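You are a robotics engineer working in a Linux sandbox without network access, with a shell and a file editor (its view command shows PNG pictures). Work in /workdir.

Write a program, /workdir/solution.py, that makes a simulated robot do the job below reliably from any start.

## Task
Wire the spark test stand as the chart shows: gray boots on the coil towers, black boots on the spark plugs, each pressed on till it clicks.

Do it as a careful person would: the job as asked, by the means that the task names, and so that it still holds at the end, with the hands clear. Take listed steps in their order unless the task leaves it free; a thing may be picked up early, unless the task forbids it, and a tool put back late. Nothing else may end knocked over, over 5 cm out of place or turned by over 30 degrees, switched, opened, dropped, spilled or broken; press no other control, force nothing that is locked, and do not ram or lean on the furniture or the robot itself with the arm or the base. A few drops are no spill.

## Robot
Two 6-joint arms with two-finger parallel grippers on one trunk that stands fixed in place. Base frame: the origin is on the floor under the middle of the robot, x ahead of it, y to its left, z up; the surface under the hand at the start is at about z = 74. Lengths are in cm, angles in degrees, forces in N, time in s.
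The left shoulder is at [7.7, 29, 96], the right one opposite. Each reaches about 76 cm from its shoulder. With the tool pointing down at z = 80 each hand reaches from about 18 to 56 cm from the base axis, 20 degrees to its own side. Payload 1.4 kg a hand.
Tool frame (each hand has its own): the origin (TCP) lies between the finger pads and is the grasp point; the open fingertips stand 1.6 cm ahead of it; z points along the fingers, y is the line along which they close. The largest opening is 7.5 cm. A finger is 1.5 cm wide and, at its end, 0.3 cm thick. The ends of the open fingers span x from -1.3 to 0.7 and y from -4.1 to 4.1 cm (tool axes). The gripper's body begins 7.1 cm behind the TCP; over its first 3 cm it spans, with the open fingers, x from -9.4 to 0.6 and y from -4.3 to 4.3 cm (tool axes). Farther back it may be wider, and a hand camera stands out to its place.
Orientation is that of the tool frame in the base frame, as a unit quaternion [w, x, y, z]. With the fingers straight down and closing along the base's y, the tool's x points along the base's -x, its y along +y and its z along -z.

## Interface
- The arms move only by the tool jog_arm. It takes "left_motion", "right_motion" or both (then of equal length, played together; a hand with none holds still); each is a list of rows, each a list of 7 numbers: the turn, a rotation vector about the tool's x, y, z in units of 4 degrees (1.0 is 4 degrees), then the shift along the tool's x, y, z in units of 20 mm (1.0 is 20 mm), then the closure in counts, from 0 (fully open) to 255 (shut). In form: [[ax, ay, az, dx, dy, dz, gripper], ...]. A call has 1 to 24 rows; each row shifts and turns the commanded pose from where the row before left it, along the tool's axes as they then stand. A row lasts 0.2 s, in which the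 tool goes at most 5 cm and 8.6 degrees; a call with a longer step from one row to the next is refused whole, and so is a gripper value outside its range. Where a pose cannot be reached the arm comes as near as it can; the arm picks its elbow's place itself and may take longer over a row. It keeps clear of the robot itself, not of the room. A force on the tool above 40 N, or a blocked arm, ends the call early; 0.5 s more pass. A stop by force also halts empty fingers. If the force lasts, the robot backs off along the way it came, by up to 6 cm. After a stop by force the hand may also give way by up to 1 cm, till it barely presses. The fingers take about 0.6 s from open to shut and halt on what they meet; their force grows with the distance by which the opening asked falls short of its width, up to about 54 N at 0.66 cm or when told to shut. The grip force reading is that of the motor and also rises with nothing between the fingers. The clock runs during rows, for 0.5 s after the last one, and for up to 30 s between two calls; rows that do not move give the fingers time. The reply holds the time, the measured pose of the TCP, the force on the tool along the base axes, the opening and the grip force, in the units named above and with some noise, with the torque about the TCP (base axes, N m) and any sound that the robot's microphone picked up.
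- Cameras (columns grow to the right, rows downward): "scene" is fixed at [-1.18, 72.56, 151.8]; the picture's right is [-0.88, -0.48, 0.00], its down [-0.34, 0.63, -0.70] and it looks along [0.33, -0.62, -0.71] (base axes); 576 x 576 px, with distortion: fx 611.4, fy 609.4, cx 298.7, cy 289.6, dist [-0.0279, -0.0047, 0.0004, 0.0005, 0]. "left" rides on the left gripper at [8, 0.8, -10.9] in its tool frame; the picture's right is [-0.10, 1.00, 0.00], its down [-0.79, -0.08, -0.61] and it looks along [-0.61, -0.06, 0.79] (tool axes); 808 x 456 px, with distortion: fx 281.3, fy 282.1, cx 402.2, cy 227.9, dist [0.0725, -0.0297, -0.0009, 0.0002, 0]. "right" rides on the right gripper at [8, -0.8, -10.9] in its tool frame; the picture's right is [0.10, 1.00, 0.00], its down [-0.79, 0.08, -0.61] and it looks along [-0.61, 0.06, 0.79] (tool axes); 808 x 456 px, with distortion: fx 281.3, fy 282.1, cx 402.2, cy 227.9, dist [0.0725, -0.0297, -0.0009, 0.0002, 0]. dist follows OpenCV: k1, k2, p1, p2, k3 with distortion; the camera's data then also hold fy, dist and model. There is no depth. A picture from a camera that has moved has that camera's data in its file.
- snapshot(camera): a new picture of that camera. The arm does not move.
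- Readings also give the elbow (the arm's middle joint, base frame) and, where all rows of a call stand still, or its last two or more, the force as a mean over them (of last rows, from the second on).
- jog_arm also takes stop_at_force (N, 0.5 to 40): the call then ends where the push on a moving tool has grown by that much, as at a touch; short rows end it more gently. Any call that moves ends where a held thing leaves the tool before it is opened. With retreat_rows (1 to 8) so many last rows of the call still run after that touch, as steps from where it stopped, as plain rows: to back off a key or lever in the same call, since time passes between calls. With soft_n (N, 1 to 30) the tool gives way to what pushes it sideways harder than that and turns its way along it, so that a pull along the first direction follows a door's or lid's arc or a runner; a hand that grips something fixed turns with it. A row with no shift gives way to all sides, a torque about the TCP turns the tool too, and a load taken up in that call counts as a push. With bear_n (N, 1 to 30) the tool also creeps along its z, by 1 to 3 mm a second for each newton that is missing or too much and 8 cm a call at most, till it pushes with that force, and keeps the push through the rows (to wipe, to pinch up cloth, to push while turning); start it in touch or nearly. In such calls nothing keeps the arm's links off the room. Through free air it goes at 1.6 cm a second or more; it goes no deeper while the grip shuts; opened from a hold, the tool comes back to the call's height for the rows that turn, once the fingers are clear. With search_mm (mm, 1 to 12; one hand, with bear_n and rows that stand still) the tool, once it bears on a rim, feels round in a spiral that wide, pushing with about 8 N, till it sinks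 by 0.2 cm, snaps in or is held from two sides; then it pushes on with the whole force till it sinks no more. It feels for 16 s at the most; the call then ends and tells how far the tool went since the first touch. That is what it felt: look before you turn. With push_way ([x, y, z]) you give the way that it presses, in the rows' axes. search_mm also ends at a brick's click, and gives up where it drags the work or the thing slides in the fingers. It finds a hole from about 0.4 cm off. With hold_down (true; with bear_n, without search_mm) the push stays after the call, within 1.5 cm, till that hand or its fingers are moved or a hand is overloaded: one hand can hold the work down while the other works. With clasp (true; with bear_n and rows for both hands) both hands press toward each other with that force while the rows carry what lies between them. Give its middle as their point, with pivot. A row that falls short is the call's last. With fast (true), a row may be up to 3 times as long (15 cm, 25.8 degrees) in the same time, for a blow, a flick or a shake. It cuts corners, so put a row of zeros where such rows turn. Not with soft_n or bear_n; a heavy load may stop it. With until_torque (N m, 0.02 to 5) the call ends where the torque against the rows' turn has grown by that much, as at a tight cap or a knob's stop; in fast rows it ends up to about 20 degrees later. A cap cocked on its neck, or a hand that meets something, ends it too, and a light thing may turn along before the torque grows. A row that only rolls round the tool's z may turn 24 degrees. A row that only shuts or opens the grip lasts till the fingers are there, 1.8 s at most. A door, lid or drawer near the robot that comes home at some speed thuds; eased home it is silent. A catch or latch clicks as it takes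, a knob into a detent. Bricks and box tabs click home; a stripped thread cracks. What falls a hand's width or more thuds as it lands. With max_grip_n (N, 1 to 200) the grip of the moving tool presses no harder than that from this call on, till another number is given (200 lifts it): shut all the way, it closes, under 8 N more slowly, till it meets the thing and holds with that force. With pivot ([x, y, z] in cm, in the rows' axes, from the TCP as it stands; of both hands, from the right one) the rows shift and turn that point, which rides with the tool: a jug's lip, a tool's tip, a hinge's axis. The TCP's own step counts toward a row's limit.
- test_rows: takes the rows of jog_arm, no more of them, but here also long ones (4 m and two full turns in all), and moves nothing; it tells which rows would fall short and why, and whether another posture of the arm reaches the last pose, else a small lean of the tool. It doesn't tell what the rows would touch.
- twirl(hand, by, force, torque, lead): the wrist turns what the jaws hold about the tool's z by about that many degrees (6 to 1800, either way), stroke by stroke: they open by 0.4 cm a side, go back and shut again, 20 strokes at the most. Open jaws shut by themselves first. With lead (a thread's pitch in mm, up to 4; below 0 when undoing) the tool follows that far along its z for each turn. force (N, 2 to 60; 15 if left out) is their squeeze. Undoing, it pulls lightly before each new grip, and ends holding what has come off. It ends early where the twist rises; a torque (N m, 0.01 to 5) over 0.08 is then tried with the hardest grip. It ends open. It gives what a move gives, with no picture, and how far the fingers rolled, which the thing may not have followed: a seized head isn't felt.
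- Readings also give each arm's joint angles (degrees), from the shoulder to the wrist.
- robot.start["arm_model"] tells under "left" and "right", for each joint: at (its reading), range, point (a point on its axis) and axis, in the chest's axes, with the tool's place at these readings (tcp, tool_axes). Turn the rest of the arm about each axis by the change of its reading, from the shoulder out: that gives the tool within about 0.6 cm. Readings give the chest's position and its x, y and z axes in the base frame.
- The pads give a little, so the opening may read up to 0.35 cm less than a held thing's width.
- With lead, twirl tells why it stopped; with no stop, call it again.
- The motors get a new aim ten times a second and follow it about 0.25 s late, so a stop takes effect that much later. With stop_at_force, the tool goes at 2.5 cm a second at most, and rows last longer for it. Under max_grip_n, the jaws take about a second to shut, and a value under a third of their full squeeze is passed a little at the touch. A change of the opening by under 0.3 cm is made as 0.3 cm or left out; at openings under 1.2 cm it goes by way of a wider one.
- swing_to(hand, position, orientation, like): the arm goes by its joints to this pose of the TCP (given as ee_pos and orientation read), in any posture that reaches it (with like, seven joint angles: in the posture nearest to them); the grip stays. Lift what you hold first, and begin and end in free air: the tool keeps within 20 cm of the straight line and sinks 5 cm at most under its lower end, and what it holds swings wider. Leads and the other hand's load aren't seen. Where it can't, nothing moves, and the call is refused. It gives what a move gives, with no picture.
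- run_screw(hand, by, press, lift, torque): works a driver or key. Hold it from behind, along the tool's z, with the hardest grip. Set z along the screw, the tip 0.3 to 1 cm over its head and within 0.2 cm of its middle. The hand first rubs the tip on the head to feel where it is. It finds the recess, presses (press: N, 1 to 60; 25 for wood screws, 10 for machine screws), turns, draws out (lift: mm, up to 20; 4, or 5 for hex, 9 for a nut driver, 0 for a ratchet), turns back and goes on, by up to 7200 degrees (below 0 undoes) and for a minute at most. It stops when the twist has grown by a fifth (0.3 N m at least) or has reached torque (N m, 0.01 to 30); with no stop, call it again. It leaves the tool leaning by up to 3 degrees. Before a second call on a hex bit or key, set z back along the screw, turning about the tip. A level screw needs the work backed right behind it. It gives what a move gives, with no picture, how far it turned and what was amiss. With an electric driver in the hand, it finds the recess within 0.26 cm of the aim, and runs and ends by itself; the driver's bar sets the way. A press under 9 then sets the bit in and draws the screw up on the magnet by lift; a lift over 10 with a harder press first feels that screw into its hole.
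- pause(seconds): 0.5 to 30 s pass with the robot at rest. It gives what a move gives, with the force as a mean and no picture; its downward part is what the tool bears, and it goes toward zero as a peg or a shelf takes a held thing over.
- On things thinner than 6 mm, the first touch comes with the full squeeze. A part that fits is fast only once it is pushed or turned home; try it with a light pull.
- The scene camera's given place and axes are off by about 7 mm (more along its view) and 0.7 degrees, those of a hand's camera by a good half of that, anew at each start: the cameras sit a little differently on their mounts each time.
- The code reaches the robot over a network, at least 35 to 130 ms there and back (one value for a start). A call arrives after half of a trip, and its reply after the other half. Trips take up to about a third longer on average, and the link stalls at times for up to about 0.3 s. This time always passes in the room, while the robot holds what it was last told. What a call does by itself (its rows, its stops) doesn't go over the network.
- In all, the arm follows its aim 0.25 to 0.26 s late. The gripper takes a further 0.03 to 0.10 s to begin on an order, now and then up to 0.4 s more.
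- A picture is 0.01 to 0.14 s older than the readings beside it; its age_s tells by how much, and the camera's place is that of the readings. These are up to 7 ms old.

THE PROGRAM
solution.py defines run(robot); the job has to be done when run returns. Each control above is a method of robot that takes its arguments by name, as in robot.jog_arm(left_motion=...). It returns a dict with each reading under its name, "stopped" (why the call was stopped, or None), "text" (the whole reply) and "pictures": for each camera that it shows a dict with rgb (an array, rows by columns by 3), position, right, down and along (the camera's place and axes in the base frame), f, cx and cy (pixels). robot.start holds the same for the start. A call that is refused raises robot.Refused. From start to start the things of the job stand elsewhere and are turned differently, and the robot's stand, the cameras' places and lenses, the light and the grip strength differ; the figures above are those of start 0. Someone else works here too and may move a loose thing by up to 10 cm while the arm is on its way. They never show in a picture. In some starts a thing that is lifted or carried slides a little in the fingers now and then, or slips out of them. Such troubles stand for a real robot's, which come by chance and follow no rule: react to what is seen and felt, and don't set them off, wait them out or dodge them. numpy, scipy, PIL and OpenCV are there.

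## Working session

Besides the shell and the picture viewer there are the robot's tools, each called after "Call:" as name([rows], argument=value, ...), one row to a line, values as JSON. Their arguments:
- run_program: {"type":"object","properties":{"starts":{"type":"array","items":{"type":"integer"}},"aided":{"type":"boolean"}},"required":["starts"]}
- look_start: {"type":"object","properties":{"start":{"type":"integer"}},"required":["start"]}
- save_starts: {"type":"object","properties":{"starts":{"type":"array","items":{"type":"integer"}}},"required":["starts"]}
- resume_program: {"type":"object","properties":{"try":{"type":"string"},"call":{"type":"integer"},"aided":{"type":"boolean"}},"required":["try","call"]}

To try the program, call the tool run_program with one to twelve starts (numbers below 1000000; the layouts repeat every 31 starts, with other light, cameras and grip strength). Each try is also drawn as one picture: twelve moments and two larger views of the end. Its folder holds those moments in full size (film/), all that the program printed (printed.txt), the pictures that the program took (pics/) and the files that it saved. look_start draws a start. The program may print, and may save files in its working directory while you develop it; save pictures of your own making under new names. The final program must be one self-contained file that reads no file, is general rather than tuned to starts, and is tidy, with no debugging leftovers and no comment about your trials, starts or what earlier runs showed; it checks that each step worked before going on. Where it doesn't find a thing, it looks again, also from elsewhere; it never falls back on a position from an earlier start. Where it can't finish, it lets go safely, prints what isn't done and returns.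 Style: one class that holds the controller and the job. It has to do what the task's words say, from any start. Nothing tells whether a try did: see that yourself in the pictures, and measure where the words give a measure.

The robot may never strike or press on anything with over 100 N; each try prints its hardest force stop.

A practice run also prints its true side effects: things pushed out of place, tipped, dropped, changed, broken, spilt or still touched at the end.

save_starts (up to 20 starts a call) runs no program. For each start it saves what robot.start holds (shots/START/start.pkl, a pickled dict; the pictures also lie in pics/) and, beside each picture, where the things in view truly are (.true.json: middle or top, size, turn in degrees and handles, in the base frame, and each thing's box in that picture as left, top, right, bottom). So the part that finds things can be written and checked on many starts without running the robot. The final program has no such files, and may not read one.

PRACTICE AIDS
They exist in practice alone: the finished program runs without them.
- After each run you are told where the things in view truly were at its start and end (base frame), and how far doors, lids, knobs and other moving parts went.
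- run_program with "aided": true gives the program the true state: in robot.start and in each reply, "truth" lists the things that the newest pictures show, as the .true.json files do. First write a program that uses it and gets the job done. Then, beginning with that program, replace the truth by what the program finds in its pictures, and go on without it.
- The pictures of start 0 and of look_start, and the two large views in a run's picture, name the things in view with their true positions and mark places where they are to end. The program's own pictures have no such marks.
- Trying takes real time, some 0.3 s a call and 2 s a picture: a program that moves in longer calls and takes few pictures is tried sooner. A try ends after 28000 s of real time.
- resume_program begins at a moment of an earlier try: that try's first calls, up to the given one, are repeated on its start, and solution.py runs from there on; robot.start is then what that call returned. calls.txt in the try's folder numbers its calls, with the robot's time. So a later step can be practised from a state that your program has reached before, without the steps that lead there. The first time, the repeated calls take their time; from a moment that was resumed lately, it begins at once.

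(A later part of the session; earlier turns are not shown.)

```bash
cd /workdir; sed -n 1,400p src/j_job.py
```

```text
# --------------------------------------------------------------------- job

WIRING = {"A": "3", "B": "2", "C": "1", "D": "6", "E": "4", "F": "7", "G": "8", "H": "5"}

# Each lead with the posts that its boots go to in turn. The towers are filled from the middle out. The hand can't
# get to a tower under a black boot, so some black boots wait on another plug, unclicked.
MOVES = "D:D3 E:E4 F:F5 G:G6 H:H G:8 F:7 D:6 H:5 C:C3 B:B2 A:A C:1 A:3"
HUNG = {"gray": 1.7, "black": 1.9}
PARKED = np.radians([-58, 5, 92, 80, 90, 0])
STAND_OFF = 1.3  # how far before a post a boot is brought to its height
ABOVE_ALL = 14.5
HANGING = 24.0  # held this high by one boot, a lead hangs clear of the table
TOUCH = 20.0  # the force at which a hand that comes down stops
AWKWARD, BLOCKED = 1.2, 5.0  # costs of a plan: from here on it is avoided, and from there on never tried
SIDE_VIEWS = ((-4, 25, -90), (16, 25, -90), (14, 39, -90), (-4, 39, -90))  # x, y and heading, on the left
WIDER_VIEWS = ((-8, 6, 0), (-10, 22, -60), (-8, 48, -70), (10, 50, -70), (26, 34, -70))
BLACK_VIEWS = ((((0, 0), (3, -60)), (1,), 0.45),  # shifts and headings, heights to search at, least merit
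               (((-7, -40), (7, 20)), (1, 3.5, 6), 0.45), (((-3, -90), (-9, 20)), (1, 3.5, 6), 0.1))
DRAWS = ((-2.5, 0, 0), (-4, 0, 0), (-4, 3, 0), (-4, -3, 0), (-1, 4, 0), (-1, -4, 0), (-6, 0, 0))
TRIM_LIMIT = np.radians([1, 1, 1.2, 3.5, 3.5, 3.5])


class SparkStandWirer:
    """Wires the stand lead by lead. All poses are in the stand's frame; a step that fails raises RuntimeError."""

    def __init__(self, robot):
        self.robot, self.reply = robot, robot.start
        self.model, self.fixed, self.chart = stand_model(), stand_balls(), chart_balls(frame(origin=28 * X))
        self.errors, self.covariance, self.sightings = ERROR_MEAN.copy(), np.diag(ERROR_SPREAD ** 2), []
        self.aim = {hand: self.reading(hand) for hand in HANDS}
        self.nominal = {hand: inverse(self.aim[hand]) @ view_of(robot.start["pictures"][hand]).pose for hand in HANDS}
        self.mount = dict(self.nominal)
        self.offset = {hand: np.zeros(6) for hand in HANDS}  # true joint angles less read ones, as last seen
        self.trim = {hand: np.zeros(6) for hand in HANDS}  # commanded joint angles less those reached
        self.counts = dict.fromkeys(HANDS, 0)
        self.adrift = set()  # hands whose commanded pose is known only roughly, since they were stopped
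        self.hand = "left"
        self.held = None  # the boot in the fingers, in the tool's frame
        self.places, self.depths = {}, {}  # the post that each (lead, kind) is on; how deep on each post
        self.loose, self.cables = [], np.zeros((0, 4))  # boots and bits of cable on the table, as last seen
        self.lying, self.spurned = [], []  # the leads that were left on the table; where picks have failed
        self.trail = []  # the way that the held boot has come
        self.clicked = False

    # ---- arm control

    def reading(self, hand):
        axes = Rotation.from_quat(np.roll(self.reply[hand + "_orientation"], -1)).as_matrix()
        return frame(axes, self.reply[hand + "_ee_pos"])

    def gap(self):
        return self.reply[self.hand + "_finger_gap"]

    def joints(self):
        return joints_for(self.hand, self.reading(self.hand))[0]

    def joints_at(self, pose):
        return joints_for(self.hand, stand_pose(self.errors) @ pose, self.offset[self.hand])[0]

    def pose_at(self, joints):
        return inverse(stand_pose(self.errors)) @ chain(self.hand, joints + self.offset[self.hand])[0]

    def tool(self):
        return self.pose_at(self.joints())

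    def jog(self, rows, **options):
        """Play rows of turns and shifts; returns whether they ran through."""
        hand = self.hand
        for first in range(0, len(rows), 24):
            motion = [[*map(float, row), self.counts[hand]] for row in rows[first:first + 24]]
            self.reply = self.robot.jog_arm(**{hand + "_motion": motion}, **options)
            self.clicked |= "snap" in self.reply["text"]
            if self.reply["stopped"] or "out of reach" in self.reply["text"]:
                self.aim[hand], self.trim[hand] = self.reading(hand), np.zeros(6)
                self.adrift.add(hand)
                return False
        return True

    def anchor(self):
        """Give the commanded pose outright, so that it is known exactly again."""
        hand, aim = self.hand, self.aim[self.hand]
        with suppress(self.robot.Refused):
            self.reply = self.robot.swing_to(
                hand=hand, position=aim[:3, 3].tolist(), like=self.reply[hand + "_joint angles"],
                orientation=np.roll(Rotation.from_matrix(aim[:3, :3]).as_quat(), 1).tolist())
            self.adrift.remove(hand)

    def drive(self, stops, stride=1.5, **options):
        """Command the arm through these joint angles."""
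        hand, rows = self.hand, []
        for joints in joint_path(hand, [joints_for(hand, self.aim[hand])[0], *np.clip(stops, *LIMITS.T)], stride):
            pose = chain(hand, joints)[0]
            rows.append(step_of(inverse(self.aim[hand]) @ pose) / np.repeat([np.radians(4), 2], 3))
            self.aim[hand] = pose
        return self.jog(rows + [np.zeros(6)], **options)

    def reach(self, goal, tolerance=0.15, tries=3, **options):
        """Bring the tool to a pose nearby, making up for the joints' sag and friction."""
        target, trim = self.joints_at(goal), self.trim
        for _ in range(tries):
            if not self.drive([target + trim[self.hand]], **options):
                return False
            miss = step_of(inverse(goal) @ self.tool())
            if np.linalg.norm(miss[3:]) < tolerance and np.linalg.norm(miss[:3]) < 0.03:
                break
            trim[self.hand] = np.clip(trim[self.hand] + 0.8 * (target - self.joints()), -TRIM_LIMIT, TRIM_LIMIT)
        return np.linalg.norm(miss[3:]) < 0.6

    def raised(self, pose, height):
        """Joint angles for a pose lifted by so much; if the reach needs it, drawn toward the shoulder or tipped ahead."""
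        hand, based = self.hand, stand_pose(self.errors) @ frame(origin=height * Z) @ pose
        inward = unit((BASE * [1, HANDS[hand], 1] - based[:3, 3]) * [1, 1, 0])
        pull, tilt = np.array(list(itertools.product(range(-11, 25), range(0, 1 if self.held else 25, 8)))).T * (height > 0)
        axes = Rotation.from_rotvec(np.outer(np.radians(tilt), np.cross(Z, inward))).as_matrix() @ based[:3, :3]
        joints, room = joints_for(hand, frame(axes, based[:3, 3] + np.outer(pull, inward)), self.offset[hand])
        best = (np.minimum(room, 0.12) - 0.002 * abs(pull) - 0.0004 * tilt).argmax()
        return np.clip(joints[best], *(LIMITS + [0.05, -0.05]).T)

    def travel(self, goal, floor=ABOVE_ALL):
        """Go to a pose by the lowest clear way that keeps the tool above a floor."""
        hand = self.hand
        self.offset[hand] = joint_errors(self.errors, hand).copy()
        ends, balls, routes = (self.tool(), goal), self.obstacles(), []
        for rise in (0, 3, 6, 10, 15):
            stops = [self.raised(end, max(floor - end[2, 3], 0) + rise) for end in ends]
            poses = np.array([self.pose_at(joints) for joints in joint_path(hand, stops, 2.5)])
            low = np.maximum(floor - 1 - poses[:, 2, 3], 0)
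            routes.append(((self.strain(hand, poses, self.gap(), balls, 1.5) + low).max() + 0.03 * rise, stops))
        self.follow([*min(routes, key=lambda route: route[0])[1], self.joints_at(goal)])
        if hand in self.adrift and not self.held:
            self.anchor()

    def follow(self, stops):
        """Go through these joint angles in free air."""
        hand = self.hand
        self.trail += [self.joints(), *stops]
        self.trim[hand] *= 0.3
        path = joint_path(hand, [joints_for(hand, self.aim[hand])[0], *(stops + self.trim[hand])], 2.5 if self.held else 4.5)
        if not self.drive([off_body(hand, joints, self.gap()) for joints in path], 4.8):
            raise RuntimeError("the arm was stopped on its way")

    def use(self, hand):
        """Work with this hand; the other one is parked first."""
        if hand != self.hand:
            self.park()
            self.hand = hand

    def park(self):
        self.travel(self.pose_at(PARKED))

    def open_to(self, gap):
        counts = round(255 * (1 - gap / 7.5))
        if counts != self.counts[self.hand]:
            self.counts[self.hand] = counts
            self.jog([np.zeros(6)])

    # ---- seeing

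    def picture(self):
        return view_of(self.robot.snapshot(camera=self.hand)["pictures"][self.hand])

    def look(self, view=None, gap=None, place=True):
        """A picture from the hand, placed on the stand; this also refines what is known of the arm's errors."""
        hand, view, mount = self.hand, view or self.picture(), self.mount[self.hand]
        joints = joints_for(hand, view.pose @ inverse(self.nominal[hand]))[0]
        view.pose = mount
        view.hidden = grown(hand_mask(view, gap or self.gap()), 1)
        in_hand = covered(view, [boot_hull(self.held)] if self.held else [])
        view.pose = expected = self.pose_at(joints) @ mount
        if not place:
            return view
        boots = covered(view, [boot_hull(boot) for boot in self.mounted()])
        jacobian = camera_pose(self.errors, hand, joints, mount)[1]
        information = register(view, self.model, grown(view.hidden | view.red | in_hand | boots, 3), expected,
                               jacobian @ self.covariance @ jacobian.T + UNMODELLED,
                               widely=sum(seen.hand == hand for seen in self.sightings) < 6)
        if information is not None:
            self.sightings = [seen for seen in self.sightings[-70:]
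                              if seen.hand != hand or np.abs(seen.joints - joints).max() > 0.08]
            self.sightings.append(SimpleNamespace(
                hand=hand, joints=joints, mount=mount, pose=view.pose,
                weight=information @ np.linalg.inv(4 * np.eye(6) + UNMODELLED @ information)))
            self.errors, self.covariance = calibrate(self.errors, self.sightings)
            self.offset[hand] = joints_for(hand, stand_pose(self.errors) @ view.pose @ inverse(mount))[0] - joints
        return view

    def find_the_stand(self):
        """Find the stand roughly, from the hand that sees it best."""
        for attempt in range(4):
            found = []
            for self.hand in HANDS:
                if attempt:
                    self.drive([np.radians([30 - 12 * attempt, 12, 85, 95 - 12 * attempt, 90, 20 * attempt - 30])], 4.5)
                view = self.picture() if attempt else view_of(self.robot.start["pictures"][self.hand])
                pose, view.pose = view.pose, self.nominal[self.hand]
                blocked, view.pose = grown(hand_mask(view, self.gap()), 6) | view.red, pose
                found.append((*find_stand(view, self.model, blocked), self.hand))
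            found.sort(key=lambda result: -result[1])
            stand, match, _ = found[0]
            if match > 0.65:
                self.errors[12:] = *stand[:3, 3], turn_of(stand[:3, :3])[2]
                self.covariance[12:, 12:] = np.diag([1, 1, 0.01, 0.003])
                return [hand for *_, hand in found]
        raise RuntimeError("the stand wasn't found")

    def calibrate_hands(self):
        """Find each camera on its hand and each hand on the stand."""
        hands = self.find_the_stand()
        for self.hand in hands:
            first, gap = self.picture(), self.gap()
            self.travel(self.viewpoint([2, 21 * HANDS[self.hand], 0], -20 * HANDS[self.hand], 30), 22)
            self.open_to(OPENING["gray"])
            shots = [(first, gap), (self.picture(), self.gap())]
            self.mount[self.hand] = find_mount([(copy(view), gap) for view, gap in shots], self.nominal[self.hand])[0]
            for view, gap in shots:
                self.look(view, gap)
            self.park()

    def viewpoint(self, target, heading, distance):
        """A tool pose from which the hand's camera has a target well in view, looking about along a heading."""
        swing, pitch, lean, extra = np.array(list(itertools.product(
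            range(-60, 61, 15), range(-10, 41, 10), (0, 15, -15), (-4, 0, 4)))).T
        axes = attitude(heading + swing, pitch, lean)
        eye = self.mount[self.hand][:3, 3] + (distance + extra)[:, None] * unit([-0.33, 0, 1])
        poses = frame(axes, target - (axes @ eye[:, :, None])[..., 0])
        dislike = (swing / 60) ** 2 + ((pitch - 5) / 50) ** 2 + (lean / 40) ** 2 + (extra / 10) ** 2
        return poses[(self.strain(self.hand, poses, 3.5, self.obstacles(), 2.5) * 3 + dislike).argmin()]

    def survey(self, spots, heights=(1.0,)):
        """Look at each (place, heading, distance) and note the loose boots at these heights; returns the views."""
        views, boots = [], []
        for place, heading, distance in spots:
            self.travel(self.viewpoint(place, heading, distance))
            view = self.look(place=abs(place[1]) < 35)
            view.hidden |= grown(covered(view, [boot_hull(boot) for boot in self.mounted()]), 4)
            views.append(view)
            boots += [boot for height in heights for boot in loose_boots(view, distance + 14, height)]
        self.loose = distinct([triangulated(boot, views) for boot in distinct(boots)])
        self.cables = np.zeros((0, 4))
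        return views

    def mounted(self, but=None):
        return [boot_on(post, depth) for post, depth in self.depths.items() if post != but]

    # ---- planning

    def obstacles(self, but=None):
        """Balls for the chart, the stand and the boots on it, less one post and its boot."""
        balls = self.fixed
        if but:
            balls = balls[(np.linalg.norm(balls[:, 1:3] - tip_of(but)[1:], axis=1) > 0.01)]
        return np.vstack([balls, self.chart] + [boot_balls(boot) for boot in self.mounted(but)])

    def strain(self, hand, poses, gap, balls, margin=0.6):
        """How near each tool pose comes to the arm's limits or to a collision: 0 is well clear, 2 or more touches."""
        shape, poses = poses.shape[:-2], poses.reshape(-1, 4, 4)
        based = stand_pose(self.errors) @ poses
        joints, room = joints_for(hand, based, joint_errors(self.errors, hand))
        read = based @ inverse(based[room.argmax()]) @ chain(hand, joints[room.argmax()])[0]
        body = np.minimum(*(body_clearance(hand_corners(frame(axes[:, :3, :3], read[:, :3, 3]), hand, gap))
                            for axes in (based, read)))
        heights = hand_corners(poses, hand, gap)[..., 2]
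        return 2 * (shortfall(room, 0.14) + shortfall(body - 0.1, margin)
                    + shortfall(ball_clearance(poses, gap, balls), margin)
                    + shortfall(heights.min(axis=1), margin / 2) + shortfall(heights[:, :8].min(axis=1), 3)).reshape(shape)

    def post_strain(self, hand, post, grips):
        """For each lean and grip: the strain of putting a boot on a post, or taking it off."""
        kind, balls = kind_of(post), self.obstacles(post)
        width = 2 * PROFILE[kind][-1, 1] - 0.1
        on, off = (boot_on(post, d).pose @ ROLLS[:, None] @ grips for d in (SEATED[kind] + 0.2, -STAND_OFF))
        above = lifted(on, ROLLS[:, None], 5)
        return 0.8 * LEANS[:, None] ** 2 + np.maximum.reduce([
            self.strain(hand, on, OPENING[kind], balls), self.strain(hand, on, width, balls),
            self.strain(hand, off, width, balls), self.strain(hand, above, width, balls[:0]) / 2])

    def finger_room(self, poses, boot):
        """For each sidestep and tool pose: the room that the fingers have to shut on a loose boot and nothing else."""
        gap, poses = OPENING[boot.kind], poses.reshape(-1, 4, 4)
        clutter = np.vstack([self.cables[apart(self.cables, along(boot, [-0.5]))[:, 0] > 1.3]]
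                            + [boot_balls(other) for other in self.loose
                               if np.linalg.norm(along(other, 0.5) - along(boot, 0.5)) > 1.1])
        return np.array([np.minimum(ball_clearance(poses @ frame(origin=step * Y), gap, clutter, True), 0.6 - abs(step))
                         for step in SIDESTEPS])

    def table_strain(self, hand, boot, grips, lean):
        """For each lean and grip: the strain of taking a loose boot."""
        sunk = max(PROFILE[boot.kind][-1, 1] - along(boot, STATION[boot.kind])[2], 0)
        rolled, gap = frame(origin=sunk * Z) @ levelled(boot) @ ROLLS[:, None], OPENING[boot.kind]
        poses, balls = rolled @ grips, self.obstacles()
        return (self.strain(hand, poses, gap, balls) + self.strain(hand, lifted(poses, rolled, 4.5), gap, balls) / 2
                + np.minimum(0.6 * shortfall(self.finger_room(poses, boot).max(axis=0), 0.4), 1.5).reshape(poses.shape[:2])
                + (1.5 + 10 * abs(lean)) * (LEANS[:, None] - lean) ** 2)

    def plan(self, boot, source, post, lean=0.0, same_hand=False):
        """The hand, lean and grip that suit taking a boot and, if one is given, putting it on a post.

        A gray boot is left to the hand that works on its side. The cost leaves out what the post alone would cost.
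        """
        (grips, dislike), plans, least = grip_choices(boot.kind, either_way=not (source or post)), [], np.inf
        for hand in [self.hand] if same_hand or boot.kind == "gray" else HANDS:
            ahead = dislike + (self.post_strain(hand, post, grips).min(axis=0) if post else 0)
            cost = self.post_strain(hand, source, grips) if source else self.table_strain(hand, boot, grips, lean)
            cost, least = cost + ahead + 0.15 * (hand != self.hand), min(least, ahead.min())
            roll, grip = np.unravel_index(cost.argmin(), cost.shape)
            plans.append(SimpleNamespace(cost=cost.min(), hand=hand, roll=ROLLS[roll], grip=grips[grip]))
        best = min(plans, key=lambda plan: plan.cost)
        best.cost -= least
        return best

    def plan_pinch(self, lead):
        """Where the present hand best takes a lead by its cable."""
        (poses, nodes, dislike), gap, balls = pinch_choices(lead), OPENING["cable"], self.obstacles()
        poses = off_table(poses, gap, 0.3)
        clutter = np.vstack([np.c_[other.points, GIRTH] for other in [lead] + self.lying])
        cost = (dislike + self.strain(self.hand, poses, gap, balls, 1.2) + self.failures_at(lead.points[nodes])
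                + self.strain(self.hand, frame(origin=4 * Z) @ poses, gap, balls, 1.2) / 2
                + np.minimum(0.5 * shortfall(ball_clearance(poses, gap, clutter), 0.6), 3))
        best = cost.argmin()
        return SimpleNamespace(cost=cost[best], pose=poses[best], cable=lead.points[nodes[best] - 2:nodes[best] + 3])

    def plan_draw(self, boot, shift):
        """Where a hand best pinches the cable behind a loose boot, to shift it by so much."""
        cable, gap, balls, plans = along(boot, np.linspace(-1.4, -3.0, 5)), OPENING["cable"], self.obstacles(), []
        swing, pitch, lean = np.array(list(itertools.product((0, 18, -18), range(-16, 21, 3), (0, 8, -8)))).T
        poses = off_table(frame(attitude(np.degrees(heading_of(boot)) + swing, pitch, lean), cable[2]), gap, 0.3)
        moved = frame(origin=shift + 1.5 * Z) @ poses
        for hand in HANDS:
            cost = (self.strain(hand, poses, gap, balls) + self.strain(hand, moved, gap, balls) / 2
                    + (swing / 30) ** 2 + (pitch / 60) ** 2 + (lean / 30) ** 2 + 0.3 * (hand != self.hand))
            plans.append(SimpleNamespace(cost=cost.min(), hand=hand, pose=poses[cost.argmin()], cable=cable, shift=shift))
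        return min(plans, key=lambda plan: plan.cost)

    def crowding(self, outlines, leads):
        """For each set of points on the table: how near it comes to these leads, to fixed things or to the table's edge."""
        balls = self.obstacles()
        taken = KDTree(np.vstack([balls[balls[:, 2] < 5, :2]] + [lead.points[:, :2] for lead in leads]))
        return (6 * shortfall(taken.query(outlines[..., :2])[0], 3).mean(axis=-1)
                + 6 * shortfall(outlines[..., 0].min(axis=-1) + 14, 4))

    def failures_at(self, points):
        return np.sum([np.linalg.norm(points - spot, axis=-1) < 2 for spot in self.spurned], axis=0)

    def bother(self, lead, post):
        """How hard it is to take a lead by its gray boot and, if one is given, put that on a post."""
        gray = lead.boots.get("gray")
        if not gray:
            return BLOCKED
        return self.plan(gray, None, post).cost + self.failures_at(along(gray, 2.0)) + 4 * max(0.8 - gray.merit, 0)

    # ---- finding boots

    def find_lead(self, post):
        """The loose lead that is best taken next to a tower: on top of the others, and most in the way."""
        def dislike(lead):
            return (min(self.bother(lead, post), 2) / 2 + 3 * sum(beneath(lead, other) for other in leads)
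                    + 0.06 * apart(lead.points, tip_of(post)[None] - 7 * X).min() + self.failures_at(lead.points).max() / 2
                    + 1.5 * (len(lead.boots) < 2) + 3 * ("gray" not in lead.boots))

        near = side_of(post)
        fixed_ends = np.array([along(boot, -1.0) for boot in self.mounted()] + [99 * X])
        for side, spots in ((near, SIDE_VIEWS), (near, WIDER_VIEWS), (-near, SIDE_VIEWS)):
            self.use(hand_at(side))
            views = self.survey([([x, y * side, 0], heading * side, 28) for x, y, heading in spots])
            chart, match = find_chart(views)
            if match > 0.75:
                self.chart = chart_balls(chart)
            leads = traced_leads(views, [boot for boot in self.loose if boot.merit > 0.55])
            choices = [lead for lead in leads if np.linalg.norm(lead.points[:, None] - fixed_ends, axis=2).min() > 1.5]
            if choices:
                self.cables = np.vstack([np.c_[lead.points, GIRTH][5:-5] for lead in leads])
                best = min(choices, key=dislike)
                self.lying = [lead for lead in leads if lead is not best]
                return best
        raise RuntimeError("no loose lead was found")

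    def find_black(self, lead):
        """The loose black boot whose cable runs toward that of a lead's gray boot."""
        tower = self.places[lead, "gray"]
        tip, side = tip_of(tower), side_of(tower)
        self.use(hand_at(side))
        junction, bend = np.array([-5.5, tip[1] + 7 * side, 1]), np.array([-15, tip[1] + 2.5 * side, 1])
        foreign = [other.boots["black"] for other in self.lying if "black" in other.boots]

        def misfit(boot):
            known = any(np.linalg.norm(along(boot, 0.0) - along(other, 0.0)) < 1.5 for other in foreign)
            return (np.linalg.norm(along(boot, -10.0) - bend) + 0.5 * np.linalg.norm(along(boot, 0.0) - junction)
                    + 9 * known + 10 * max(0.8 - boot.merit, 0))

        for looks, heights, least in BLACK_VIEWS:
            self.survey([(junction + [1.5, shift * side, 0], heading * side, 23) for shift, heading in looks], heights)
            boots = [boot for boot in self.loose if boot.kind == "black" and boot.merit > least and misfit(boot) < 14]
            if boots:
                return min(boots, key=misfit)
        raise RuntimeError("the black boot wasn't found")

    def see_on(self, post):
        """The boot that hangs or sits on a post, as it shows from here."""
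```

```bash
cd /workdir; sed -n 401,800p src/j_job.py
```

```text
        view, expected = self.look(), boot_on(post, self.depths[post], (4, 5, 0.35, 0.3, 0.2))
        boot = fit_boot(view, expected)
        if boot.merit < 0.4 and not view.share:
            raise RuntimeError("the stand can't be made out")
        if boot.merit < 0.4 and not post_is_bare(view, expected):
            return expected
        mouth = along(boot, length_of(boot.kind)) - tip_of(post)
        if boot.merit < 0.4 or np.hypot(mouth[1], mouth[2] / 2) > 0.7:
            self.forget(post)
            raise RuntimeError(f"the boot has come off {post}")
        self.depths[post] = mouth[0]
        return boot

    def forget(self, post):
        self.places = {boot: place for boot, place in self.places.items() if place != post}
        del self.depths[post]

    # ---- handling boots

    def approach(self, boot, source, post, lean=0.0):
        """Open the hand above a boot, on the table or on a source post, so that it can go on to another post."""
        plan = self.plan(boot, source, post, lean)
        if plan.cost > BLOCKED:
            raise RuntimeError("the hand can't get at the boot")
        self.use(plan.hand)
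        self.open_to(OPENING[boot.kind])
        rolled = levelled(boot) @ plan.roll
        self.travel(lifted(rolled @ plan.grip, rolled, 5))
        return plan

    def squeeze(self, least, most):
        """Shut the fingers; returns whether they press on something of such a width."""
        self.open_to(0)
        return least < self.gap() < most and self.reply[self.hand + "_gripper_force"] > 15

    def grip(self, boot, widths=(0.8, 2.3)):
        before = carried(inverse(self.tool()), boot)
        if along(before, STATION[boot.kind])[2] > 1.6:
            raise RuntimeError("the fingers didn't get down beside the boot")
        if not self.squeeze(*widths):
            raise RuntimeError("the fingers didn't shut on the boot alone")
        self.held, self.trail = gripped(before), [self.joints()]

    def pick_up(self, boot, post, lean=0.0):
        """Take a boot from the table, finding it anew on the way down."""
        self.spurned.append(along(boot, 2.0))
        plan = self.approach(boot, None, post, lean)
        propped = is_propped(boot)
        for height in (2.2, 0, None):
            view = self.look()
            seen = fit_boot(view, loosened(boot, 3, 0.2) if propped else on_table(view, boot, 0.3))
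            if height and not (seen.merit > 0.5 and shade_fits(view, seen, 0.1)):
                seen = look_alike(view, boot)
            if seen and seen.merit > 0.5:
                self.loose = [carried(frame(origin=along(seen, 1.5) - along(boot, 1.5)), other) for other in self.loose]
                boot = seen
            elif not behind_cable(view, boot):
                raise RuntimeError("the boot isn't where it was seen")
            if height:
                self.cables = cable_balls(view, boot)
                plan = self.plan(boot, None, post, lean, same_hand=True)
                if plan.cost > BLOCKED:
                    raise RuntimeError("the hand can't get at the boot")
            if height is not None:
                rolled = levelled(boot) @ plan.roll
                room = self.finger_room(rolled @ plan.grip, boot)[:, 0]
                goal = rolled @ plan.grip @ frame(origin=SIDESTEPS[(room - 0.3 * abs(SIDESTEPS)).argmax()] * Y)
                self.reach(off_table(lifted(goal, rolled, height), self.gap(), 0.15), stop_at_force=TOUCH)
        self.grip(boot, SQUEEZED[boot.kind])
        self.follow([self.joints_at(lifted(self.tool(), rolled, 4))])
        if self.gap() < 0.8:
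            raise RuntimeError("the boot has slipped")
        self.spurned.pop()

    def pinch(self, boot, plan):
        """Take a boot's lead by its cable and lift that a little."""
        if plan.cost > BLOCKED:
            raise RuntimeError("the hand can't get at the lead")
        self.spurned.append(plan.cable[2])
        self.open_to(OPENING["cable"])
        self.travel(frame(origin=4 * Z) @ plan.pose)
        view, shifts = self.look(), np.outer(np.arange(-1.5, 1.51, 0.1), unit(plan.pose[:3, 1] * [1, 1, 0]))
        misfit = np.nan_to_num(off_cable(view, plan.cable + shifts[:, None]), nan=0.5) @ [0.1, 0.25, 0.3, 0.25, 0.1]
        best = (misfit + 0.1 * (shifts ** 2).sum(axis=1)).argmin()
        if misfit[best] > 0.4:
            raise RuntimeError("the cable isn't where it was seen")
        goal = frame(origin=shifts[best]) @ plan.pose
        self.reach(frame(origin=0.8 * Z) @ goal, 0.2)
        sunk = frame(origin=(-1.2 if plan.cable[2, 2] < 0.5 else -0.5) * Z) @ goal
        self.drive([self.joints_at(sunk) + self.trim[self.hand]], stop_at_force=TOUCH)
        self.drive([self.joints()])
        if not self.squeeze(0.12, 1.3):
            raise RuntimeError("the fingers missed the cable")
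        self.held, self.trail = carried(inverse(self.tool()), boot), [self.joints()]
        self.follow([self.joints_at(frame(origin=2.5 * Z) @ self.tool())])
        self.spurned.pop()

    def tow(self, lead, plan, lift):
        """Take a lead by its bend to where its gray boot is easier to take: along the table, or lifted clear of all."""
        self.pinch(next(iter(lead.boots.values())), plan)
        tool, lie = self.tool(), levelled(lead.boots["gray"]) if "gray" in lead.boots else lie_of(lead)
        options = np.array(list(itertools.product(range(-22, 15, 2), range(-20, 21, 2), np.radians([0, 15, -15, 30, -30]))))
        options = options[np.hypot(options[:, 0], options[:, 1]) > 5]
        shifts = options * [1, 1, 0]
        moves = np.array([frame(about(2, part * options[:, 2]), tool[:3, 3] + part * shifts) @ frame(origin=-tool[:3, 3])
                          for part in (0.3, 0.65, 1)])
        if lift:  # the lead hangs on edge, and is let down sideways so that it lies flat again
            aside = tool[:3, 1] * np.sign((lead.points.mean(axis=0) - tool[:3, 3]) @ tool[:3, 1])
            moves = np.array([moves[-1] @ frame(origin=4 * aside + 6 * Z), moves[-1]])
        outlines = lead.points[::4] @ np.swapaxes(moves[..., :3, :3], -1, -2) + moves[..., None, :3, 3]
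        balls, retaken = self.obstacles(), moves[-1] @ lie @ frame(attitude(0, 15), [2.3, 0, 1])
        cost = (self.strain(self.hand, moves[-2:] @ tool, 0.6, balls, 1.5).sum(axis=0)
                + np.minimum(self.strain(self.hand, retaken, 3.2, balls, 2.5), 4)
                + self.crowding(outlines, []).mean(axis=0) + (1 + 2 * lift) * self.crowding(outlines[-1], self.lying)
                + 2 * shortfall(41 - abs(retaken[:, 1, 3]), 8) + (1 + unit(shifts) @ lie[:3, 0]) * (not lift)
                + 0.02 * np.linalg.norm(shifts, axis=1) + 0.2 * abs(options[:, 2]))
        way = moves[:, cost.argmin()] @ tool
        if lift:
            self.travel(way[0], HANGING)
        self.follow([self.joints_at(pose) for pose in (*way, frame(origin=-1.5 * Z) @ way[-1])])
        self.release()

    def draw(self, boot, plan):
        """Shift a loose boot a little, by the cable just behind it."""
        self.use(plan.hand)
        self.pinch(boot, plan)
        self.drive([self.joints_at(frame(origin=plan.shift - Z) @ self.tool())])
        self.release()

    def pull_off(self, source, post):
        """Take the boot off a post."""
        if source in TOWERS:
            self.use(hand_at(side_of(source)))
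        plan = self.approach(boot_on(source, self.depths[source]), source, post)
        self.reach(levelled(self.see_on(source)) @ plan.roll @ plan.grip)
        self.grip(self.see_on(source))
        if self.slide(source, boot_on(source, 0).pose @ plan.roll, -0.7, 38) > 0:
            self.held = None
            raise RuntimeError("the boot wouldn't come off")
        self.forget(source)
        self.trail = [self.joints()]

    def check_held(self, post):
        """Look, and see how the boot lies in the fingers now, and that it can go on a post like that."""
        view = self.look()
        view.pose = self.mount[self.hand]
        seen = self.gap() > 0.7 and fit_held(view, self.held, self.gap())
        if not seen:
            raise RuntimeError("the boot has slipped")
        self.held = seen
        if self.post_strain(self.hand, post, self.grip_now()[None]).min() > 2 * BLOCKED:
            raise RuntimeError("the boot has turned in the fingers")

    def grip_now(self):
        return inverse(levelled(self.held) @ frame(about(0, np.pi)))

    def mouth(self, post):
        """Where the held boot's mouth is from a post's tip."""
        return apply(self.tool(), along(self.held, length_of(self.held.kind))) - tip_of(post)

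    def slide(self, post, rolled, depth, most):
        """Push or pull the held boot along a post to a depth, with a force that grows while it sticks."""
        hand, force, at = self.hand, 1.0, self.mouth(post)[0]
        way = np.sign(depth - at)
        self.clicked = False
        while way * (depth - at) > 0 and force < (most if at > 0.45 or way < 0 else 9) and not (self.clicked and way > 0):
            goal = frame(origin=(at + 0.35 * way) * X) @ rolled @ self.grip_now()
            target = self.joints_at(goal)
            point = apply(stand_pose(self.errors), tip_of(post))
            push = yielding(hand, target, point, way * force * stand_pose(self.errors)[:3, 0])
            if not self.drive([target + self.trim[hand] + push]):
                break
            gained = way * (self.mouth(post)[0] - at)
            at += way * gained
            force = max(force + (np.clip(0.2 * force, 1.6, 3.5) if gained < 0.2 else min(4 * (0.4 - gained), 0.8)), 0)
            level = frame(origin=(way * gained - 0.35 * way) * X) @ goal
            self.trim[hand] = np.clip(self.trim[hand] + 0.4 * (self.joints_at(level) - self.joints()),
                                      -TRIM_LIMIT, TRIM_LIMIT)
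        self.drive([self.joints()])
        return self.mouth(post)[0]

    def way_in(self, post):
        """Tool poses that bring a hanging lead down before a tower, slewed so that it misses the robot's platform."""
        side, room, y = side_of(post), self.errors[12] - PLATFORM[1, 0], tip_of(post)[1]
        if room < 17.5:  # the lead's bend has to swing in under the platform
            slew, y, low = 1.3, y + 8 * side, TOWER_Z + 0.3
            stops = [(slew, -6, y, HANGING), (slew, -6, y, low), (0, -5, y, low)]
        else:
            slew, y = np.arccos(min((room - 6.5) / 16.5, 1)), y + 4 * side
            stops = [(slew, -6, y, HANGING), (slew, -6, y, 9)]
        return [boot_pose(place, -side * angle) @ self.grip_now()
                for angle, *place in [(max(slew, 1.0), -6, 26 * side, HANGING), *stops]]

    def lay_down(self, side, roll=0.0):
        """Lay the held lead on a free spot; rolled far enough, it comes to lie on its other side."""
        spots = np.array(list(itertools.product(range(-7, 18, 2), side * np.arange(22, 39, 4), -side * np.radians([90, 70, 110, 45]))))
        poses, grip = boot_pose(np.c_[spots[:, :2], np.full(len(spots), 3 if roll else 1.6)], spots[:, 2]), self.grip_now()
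        outline = np.array([(x, y * side, 0, 1) for x in range(-16, 6, 2) for y in (-2, 1.5, 5)])
        low = poses @ frame(about(0, roll)) @ grip
        high = frame(origin=(HANGING - 3 - grip[2, 3] / 2) * Z + (11 if roll else 2) * side * poses[:, :3, 1]) @ low
        retaken = poses @ frame(attitude(0, 15), [2, 0, 1])
        strain = sum(self.strain(self.hand, ends, 3.2, self.obstacles(), 1.0) for ends in (low, high, retaken))
        best = (strain + self.crowding(outline @ np.swapaxes(poses, 1, 2), self.lying)
                + 0.01 * np.hypot(spots[:, 0] + 3, abs(spots[:, 1]) - 26)).argmin()
        self.travel(high[best], HANGING - 2)
        self.follow([self.joints_at(pose) for pose in (frame(origin=-7 * Z) @ high[best], low[best])])
        self.release()

    def release(self):
        """Open the fingers and draw the hand back."""
        self.held = None
        self.open_to(3.2)
        self.reach(self.tool() @ frame(origin=-2.5 * Z), 1)
        self.reach(frame(origin=3 * Z) @ self.tool(), 1)

    def line_up(self, post, rolled, shift):
        """Bring the held boot's mouth just before a post's tip, so much above it; returns whether it is there."""
        self.reach(frame(origin=-STAND_OFF * X) @ rolled @ self.grip_now(), 0.3, 2)
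        for _ in range(3):
            if not self.reply["stopped"]:
                self.reach(frame(origin=-0.6 * X) @ rolled @ self.grip_now(), 0.1, 4)
            if self.reply["stopped"]:
                raise RuntimeError("the hand met something before the post")
            self.check_held(post)
            miss = np.linalg.norm(self.mouth(post)[1:] - [0, shift])
            if miss < 0.17:
                break
        return miss < 0.35

    def put(self, post, home):
        """Carry the held boot to a post and press it on: till it clicks, or only so far that it hangs there."""
        kind = self.held.kind
        roll = ROLLS[self.post_strain(self.hand, post, self.grip_now()[None]).argmin()]
        rolled = boot_on(post, 0).pose @ roll
        before = frame(origin=-STAND_OFF * X) @ rolled @ self.grip_now()
        if kind == "black":
            self.travel(lifted(before, rolled, 3))
        else:
            self.travel(before, 0)
        self.check_held(post)
        for shift in (0, 0.2, -0.2, 0.4, -0.4):
            shifted = frame(origin=shift * Z) @ rolled
            if not self.line_up(post, shifted, shift):
                self.trim[self.hand] *= 0
                continue
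            reached = self.slide(post, shifted, 3.2 if home else HUNG[kind], 48 if home else 17)
            if self.clicked or (not home and reached > 0.8):
                self.depths[post] = SEATED[kind] if self.clicked else reached
                break
            self.slide(post, shifted, -0.5, 25)
        else:
            raise RuntimeError("the boot wouldn't go on")
        self.held = None
        self.open_to(OPENING[kind])
        self.reach(lifted(self.tool(), rolled, 5), 1)

    # ---- the job

    def fetch(self, post):
        """Bring a loose lead before a tower. One that lies awkwardly or upside down is first laid down anew."""
        side = side_of(post)
        for patience in (5, 4, 3, 2, 1, 0):
            lead = self.find_lead(post)
            upside_down = patience > 1 and "gray" in lead.boots and wing_of(lead) != side
            caught = patience > 1 and any(beneath(lead, other) > 0.4 for other in self.lying)
            if not (upside_down or caught) and self.bother(lead, post) < AWKWARD + 2 * (patience < 2):
                self.pick_up(lead.boots["gray"], post)
                first, *rest = self.way_in(post)
                self.travel(first, HANGING)
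                return self.follow([self.joints_at(pose) for pose in rest])
            pinch = self.plan_pinch(lead)
            if self.bother(lead, None) + 3 * caught > pinch.cost + (AWKWARD if upside_down else 0.4):
                self.tow(lead, pinch, caught)
            else:
                self.pick_up(lead.boots["gray"], None, -0.35 * side * upside_down)
                self.lay_down(side, 1.3 * side * upside_down)
        raise RuntimeError("no lead could be laid ready")

    def take_black(self, lead, post):
        """Pick up the black boot of a lead that is on its tower. If it lies awkwardly, it is first drawn aside."""
        def trouble(draw):
            flat = SimpleNamespace(kind="black", pose=boot_pose(along(boot, 2.1) * [1, 1, 0] + draw.shift + 0.88 * Z, heading_of(boot)))
            others = np.vstack([other.points for other in self.lying] + [99 * X])
            return (self.plan(flat, None, post).cost + 0.06 * np.linalg.norm(draw.shift) + 0.5 * draw.cost
                    + 2 * shortfall(apart(along(flat, np.arange(-3.0, 6)), others).min(), 2.5))

        for patience in (2, 1, 0):
            boot = self.find_black(lead)
            self.loose = [other for other in self.loose if other is not boot]
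            cost = self.plan(boot, None, post).cost + 1.5 * is_propped(boot)
            if cost < AWKWARD or not patience:
                break
            draw = min((self.plan_draw(boot, shift) for shift in DRAWS), key=trouble)
            if draw.cost > BLOCKED or trouble(draw) > cost - 0.2:
                break
            self.draw(boot, draw)
        self.pick_up(boot, post)

    def move(self, lead, post):
        """Bring one of a lead's boots to a post."""
        kind, source = kind_of(post), self.places.get((lead, kind_of(post)))
        if post in self.depths and post != source:
            raise RuntimeError("another boot is still on that post")
        if source:
            self.pull_off(source, post)
        elif kind == "black" and (lead, "gray") in self.places:
            self.take_black(lead, post)
        elif kind == "gray" and (lead, "black") not in self.places:
            self.fetch(post)
        else:
            raise RuntimeError("the gray boot isn't on its tower")
        try:
            self.put(post, post in (lead, WIRING[lead]))
        except RuntimeError:
            if source and self.gap() > 0.7:
                self.put(source, False)
                self.places[lead, kind] = source
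            raise
        self.places[lead, kind] = post
        self.see_on(post)

    def take_off(self, lead):
        """Lay a lead that is on the stand by one boot only back on the table."""
        posts = [post for (name, _), post in self.places.items() if name == lead]
        if len(posts) == 1:
            self.pull_off(posts[0], None)
            self.follow([self.joints_at(pose) for pose in self.way_in(posts[0])[::-1]])
            self.lay_down(side_of(lead))

    def let_go(self):
        """Put what the hand holds back where it came from, and lift the hand clear."""
        if self.held and self.gap() > 0.12:
            self.drive([joints + self.trim[self.hand] for joints in self.trail[::-1]], 2.5)
        self.release()

    def attempt(self, tries, step, *arguments):
        """Try a step so many times at most; returns whether it worked."""
        for _ in range(tries):
            try:
                step(*arguments)
                return True
            except (RuntimeError, self.robot.Refused) as trouble:
                print(f"{' '.join((step.__name__, *arguments))}: {trouble}")
                with suppress(self.robot.Refused):
                    self.let_go()
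        return False

    def wire(self, lead, posts):
        """Take a lead's boots to these posts in turn. A fresh lead that gives trouble is begun again."""
        done = 0
        for _ in range(3):
            while done < len(posts) and self.attempt(2, self.move, lead, posts[done]):
                done += 1
            if done == len(posts):
                return
            if done == 1 and posts[0] in TOWERS:
                self.attempt(2, self.take_off, lead)
                done = int((lead, "gray") in self.places)

    def inspect(self):
        """Look along the stand, and note how deep each boot sits or that it is gone."""
        sights = {post: [] for post in self.depths}
        for y in (-12, -6, 0, 6, 12):
            self.use(hand_at(self.errors[13] + y))
            self.travel(self.viewpoint([1, y, 6], 0, 21), 17)
            view = self.look()
            for post in sights:
                if abs(tip_of(post)[1] - y) < 9:
                    expected = boot_on(post, self.depths[post])
                    boot = fit_boot(view, expected)
                    depth = along(boot, length_of(boot.kind))[0] - tip_of(post)[0]
                    sights[post].append((boot.merit, depth, view.share > 0 and post_is_bare(view, expected)))
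        for post, seen in sights.items():
            merit, depth, _ = max(seen)
            if merit > 0.7:
                self.depths[post] = depth
            elif all(bare for *_, bare in seen):
                self.forget(post)

    def undone(self):
        """Each lead and post where the boot isn't home."""
        return [(lead, post) for lead, plug in WIRING.items() for post in (lead, plug)
                if self.places.get((lead, kind_of(post))) != post or self.depths[post] < SEATED[kind_of(post)] - 0.4]

    def run(self):
        if self.attempt(2, self.calibrate_hands):
            for lead, posts in (entry.split(":") for entry in MOVES.split()):
                self.wire(lead, posts)
            self.attempt(2, self.inspect)
            for lead, post in self.undone():
                self.attempt(2, self.move, lead, post)
            self.attempt(3, self.park)
        missing = ", ".join(f"the {kind_of(post)} boot of lead {lead} on {post}" for lead, post in self.undone())
        print(f"Not done: {missing}." if missing else "All leads are wired.")


def run(robot):
    SparkStandWirer(robot).run()
```

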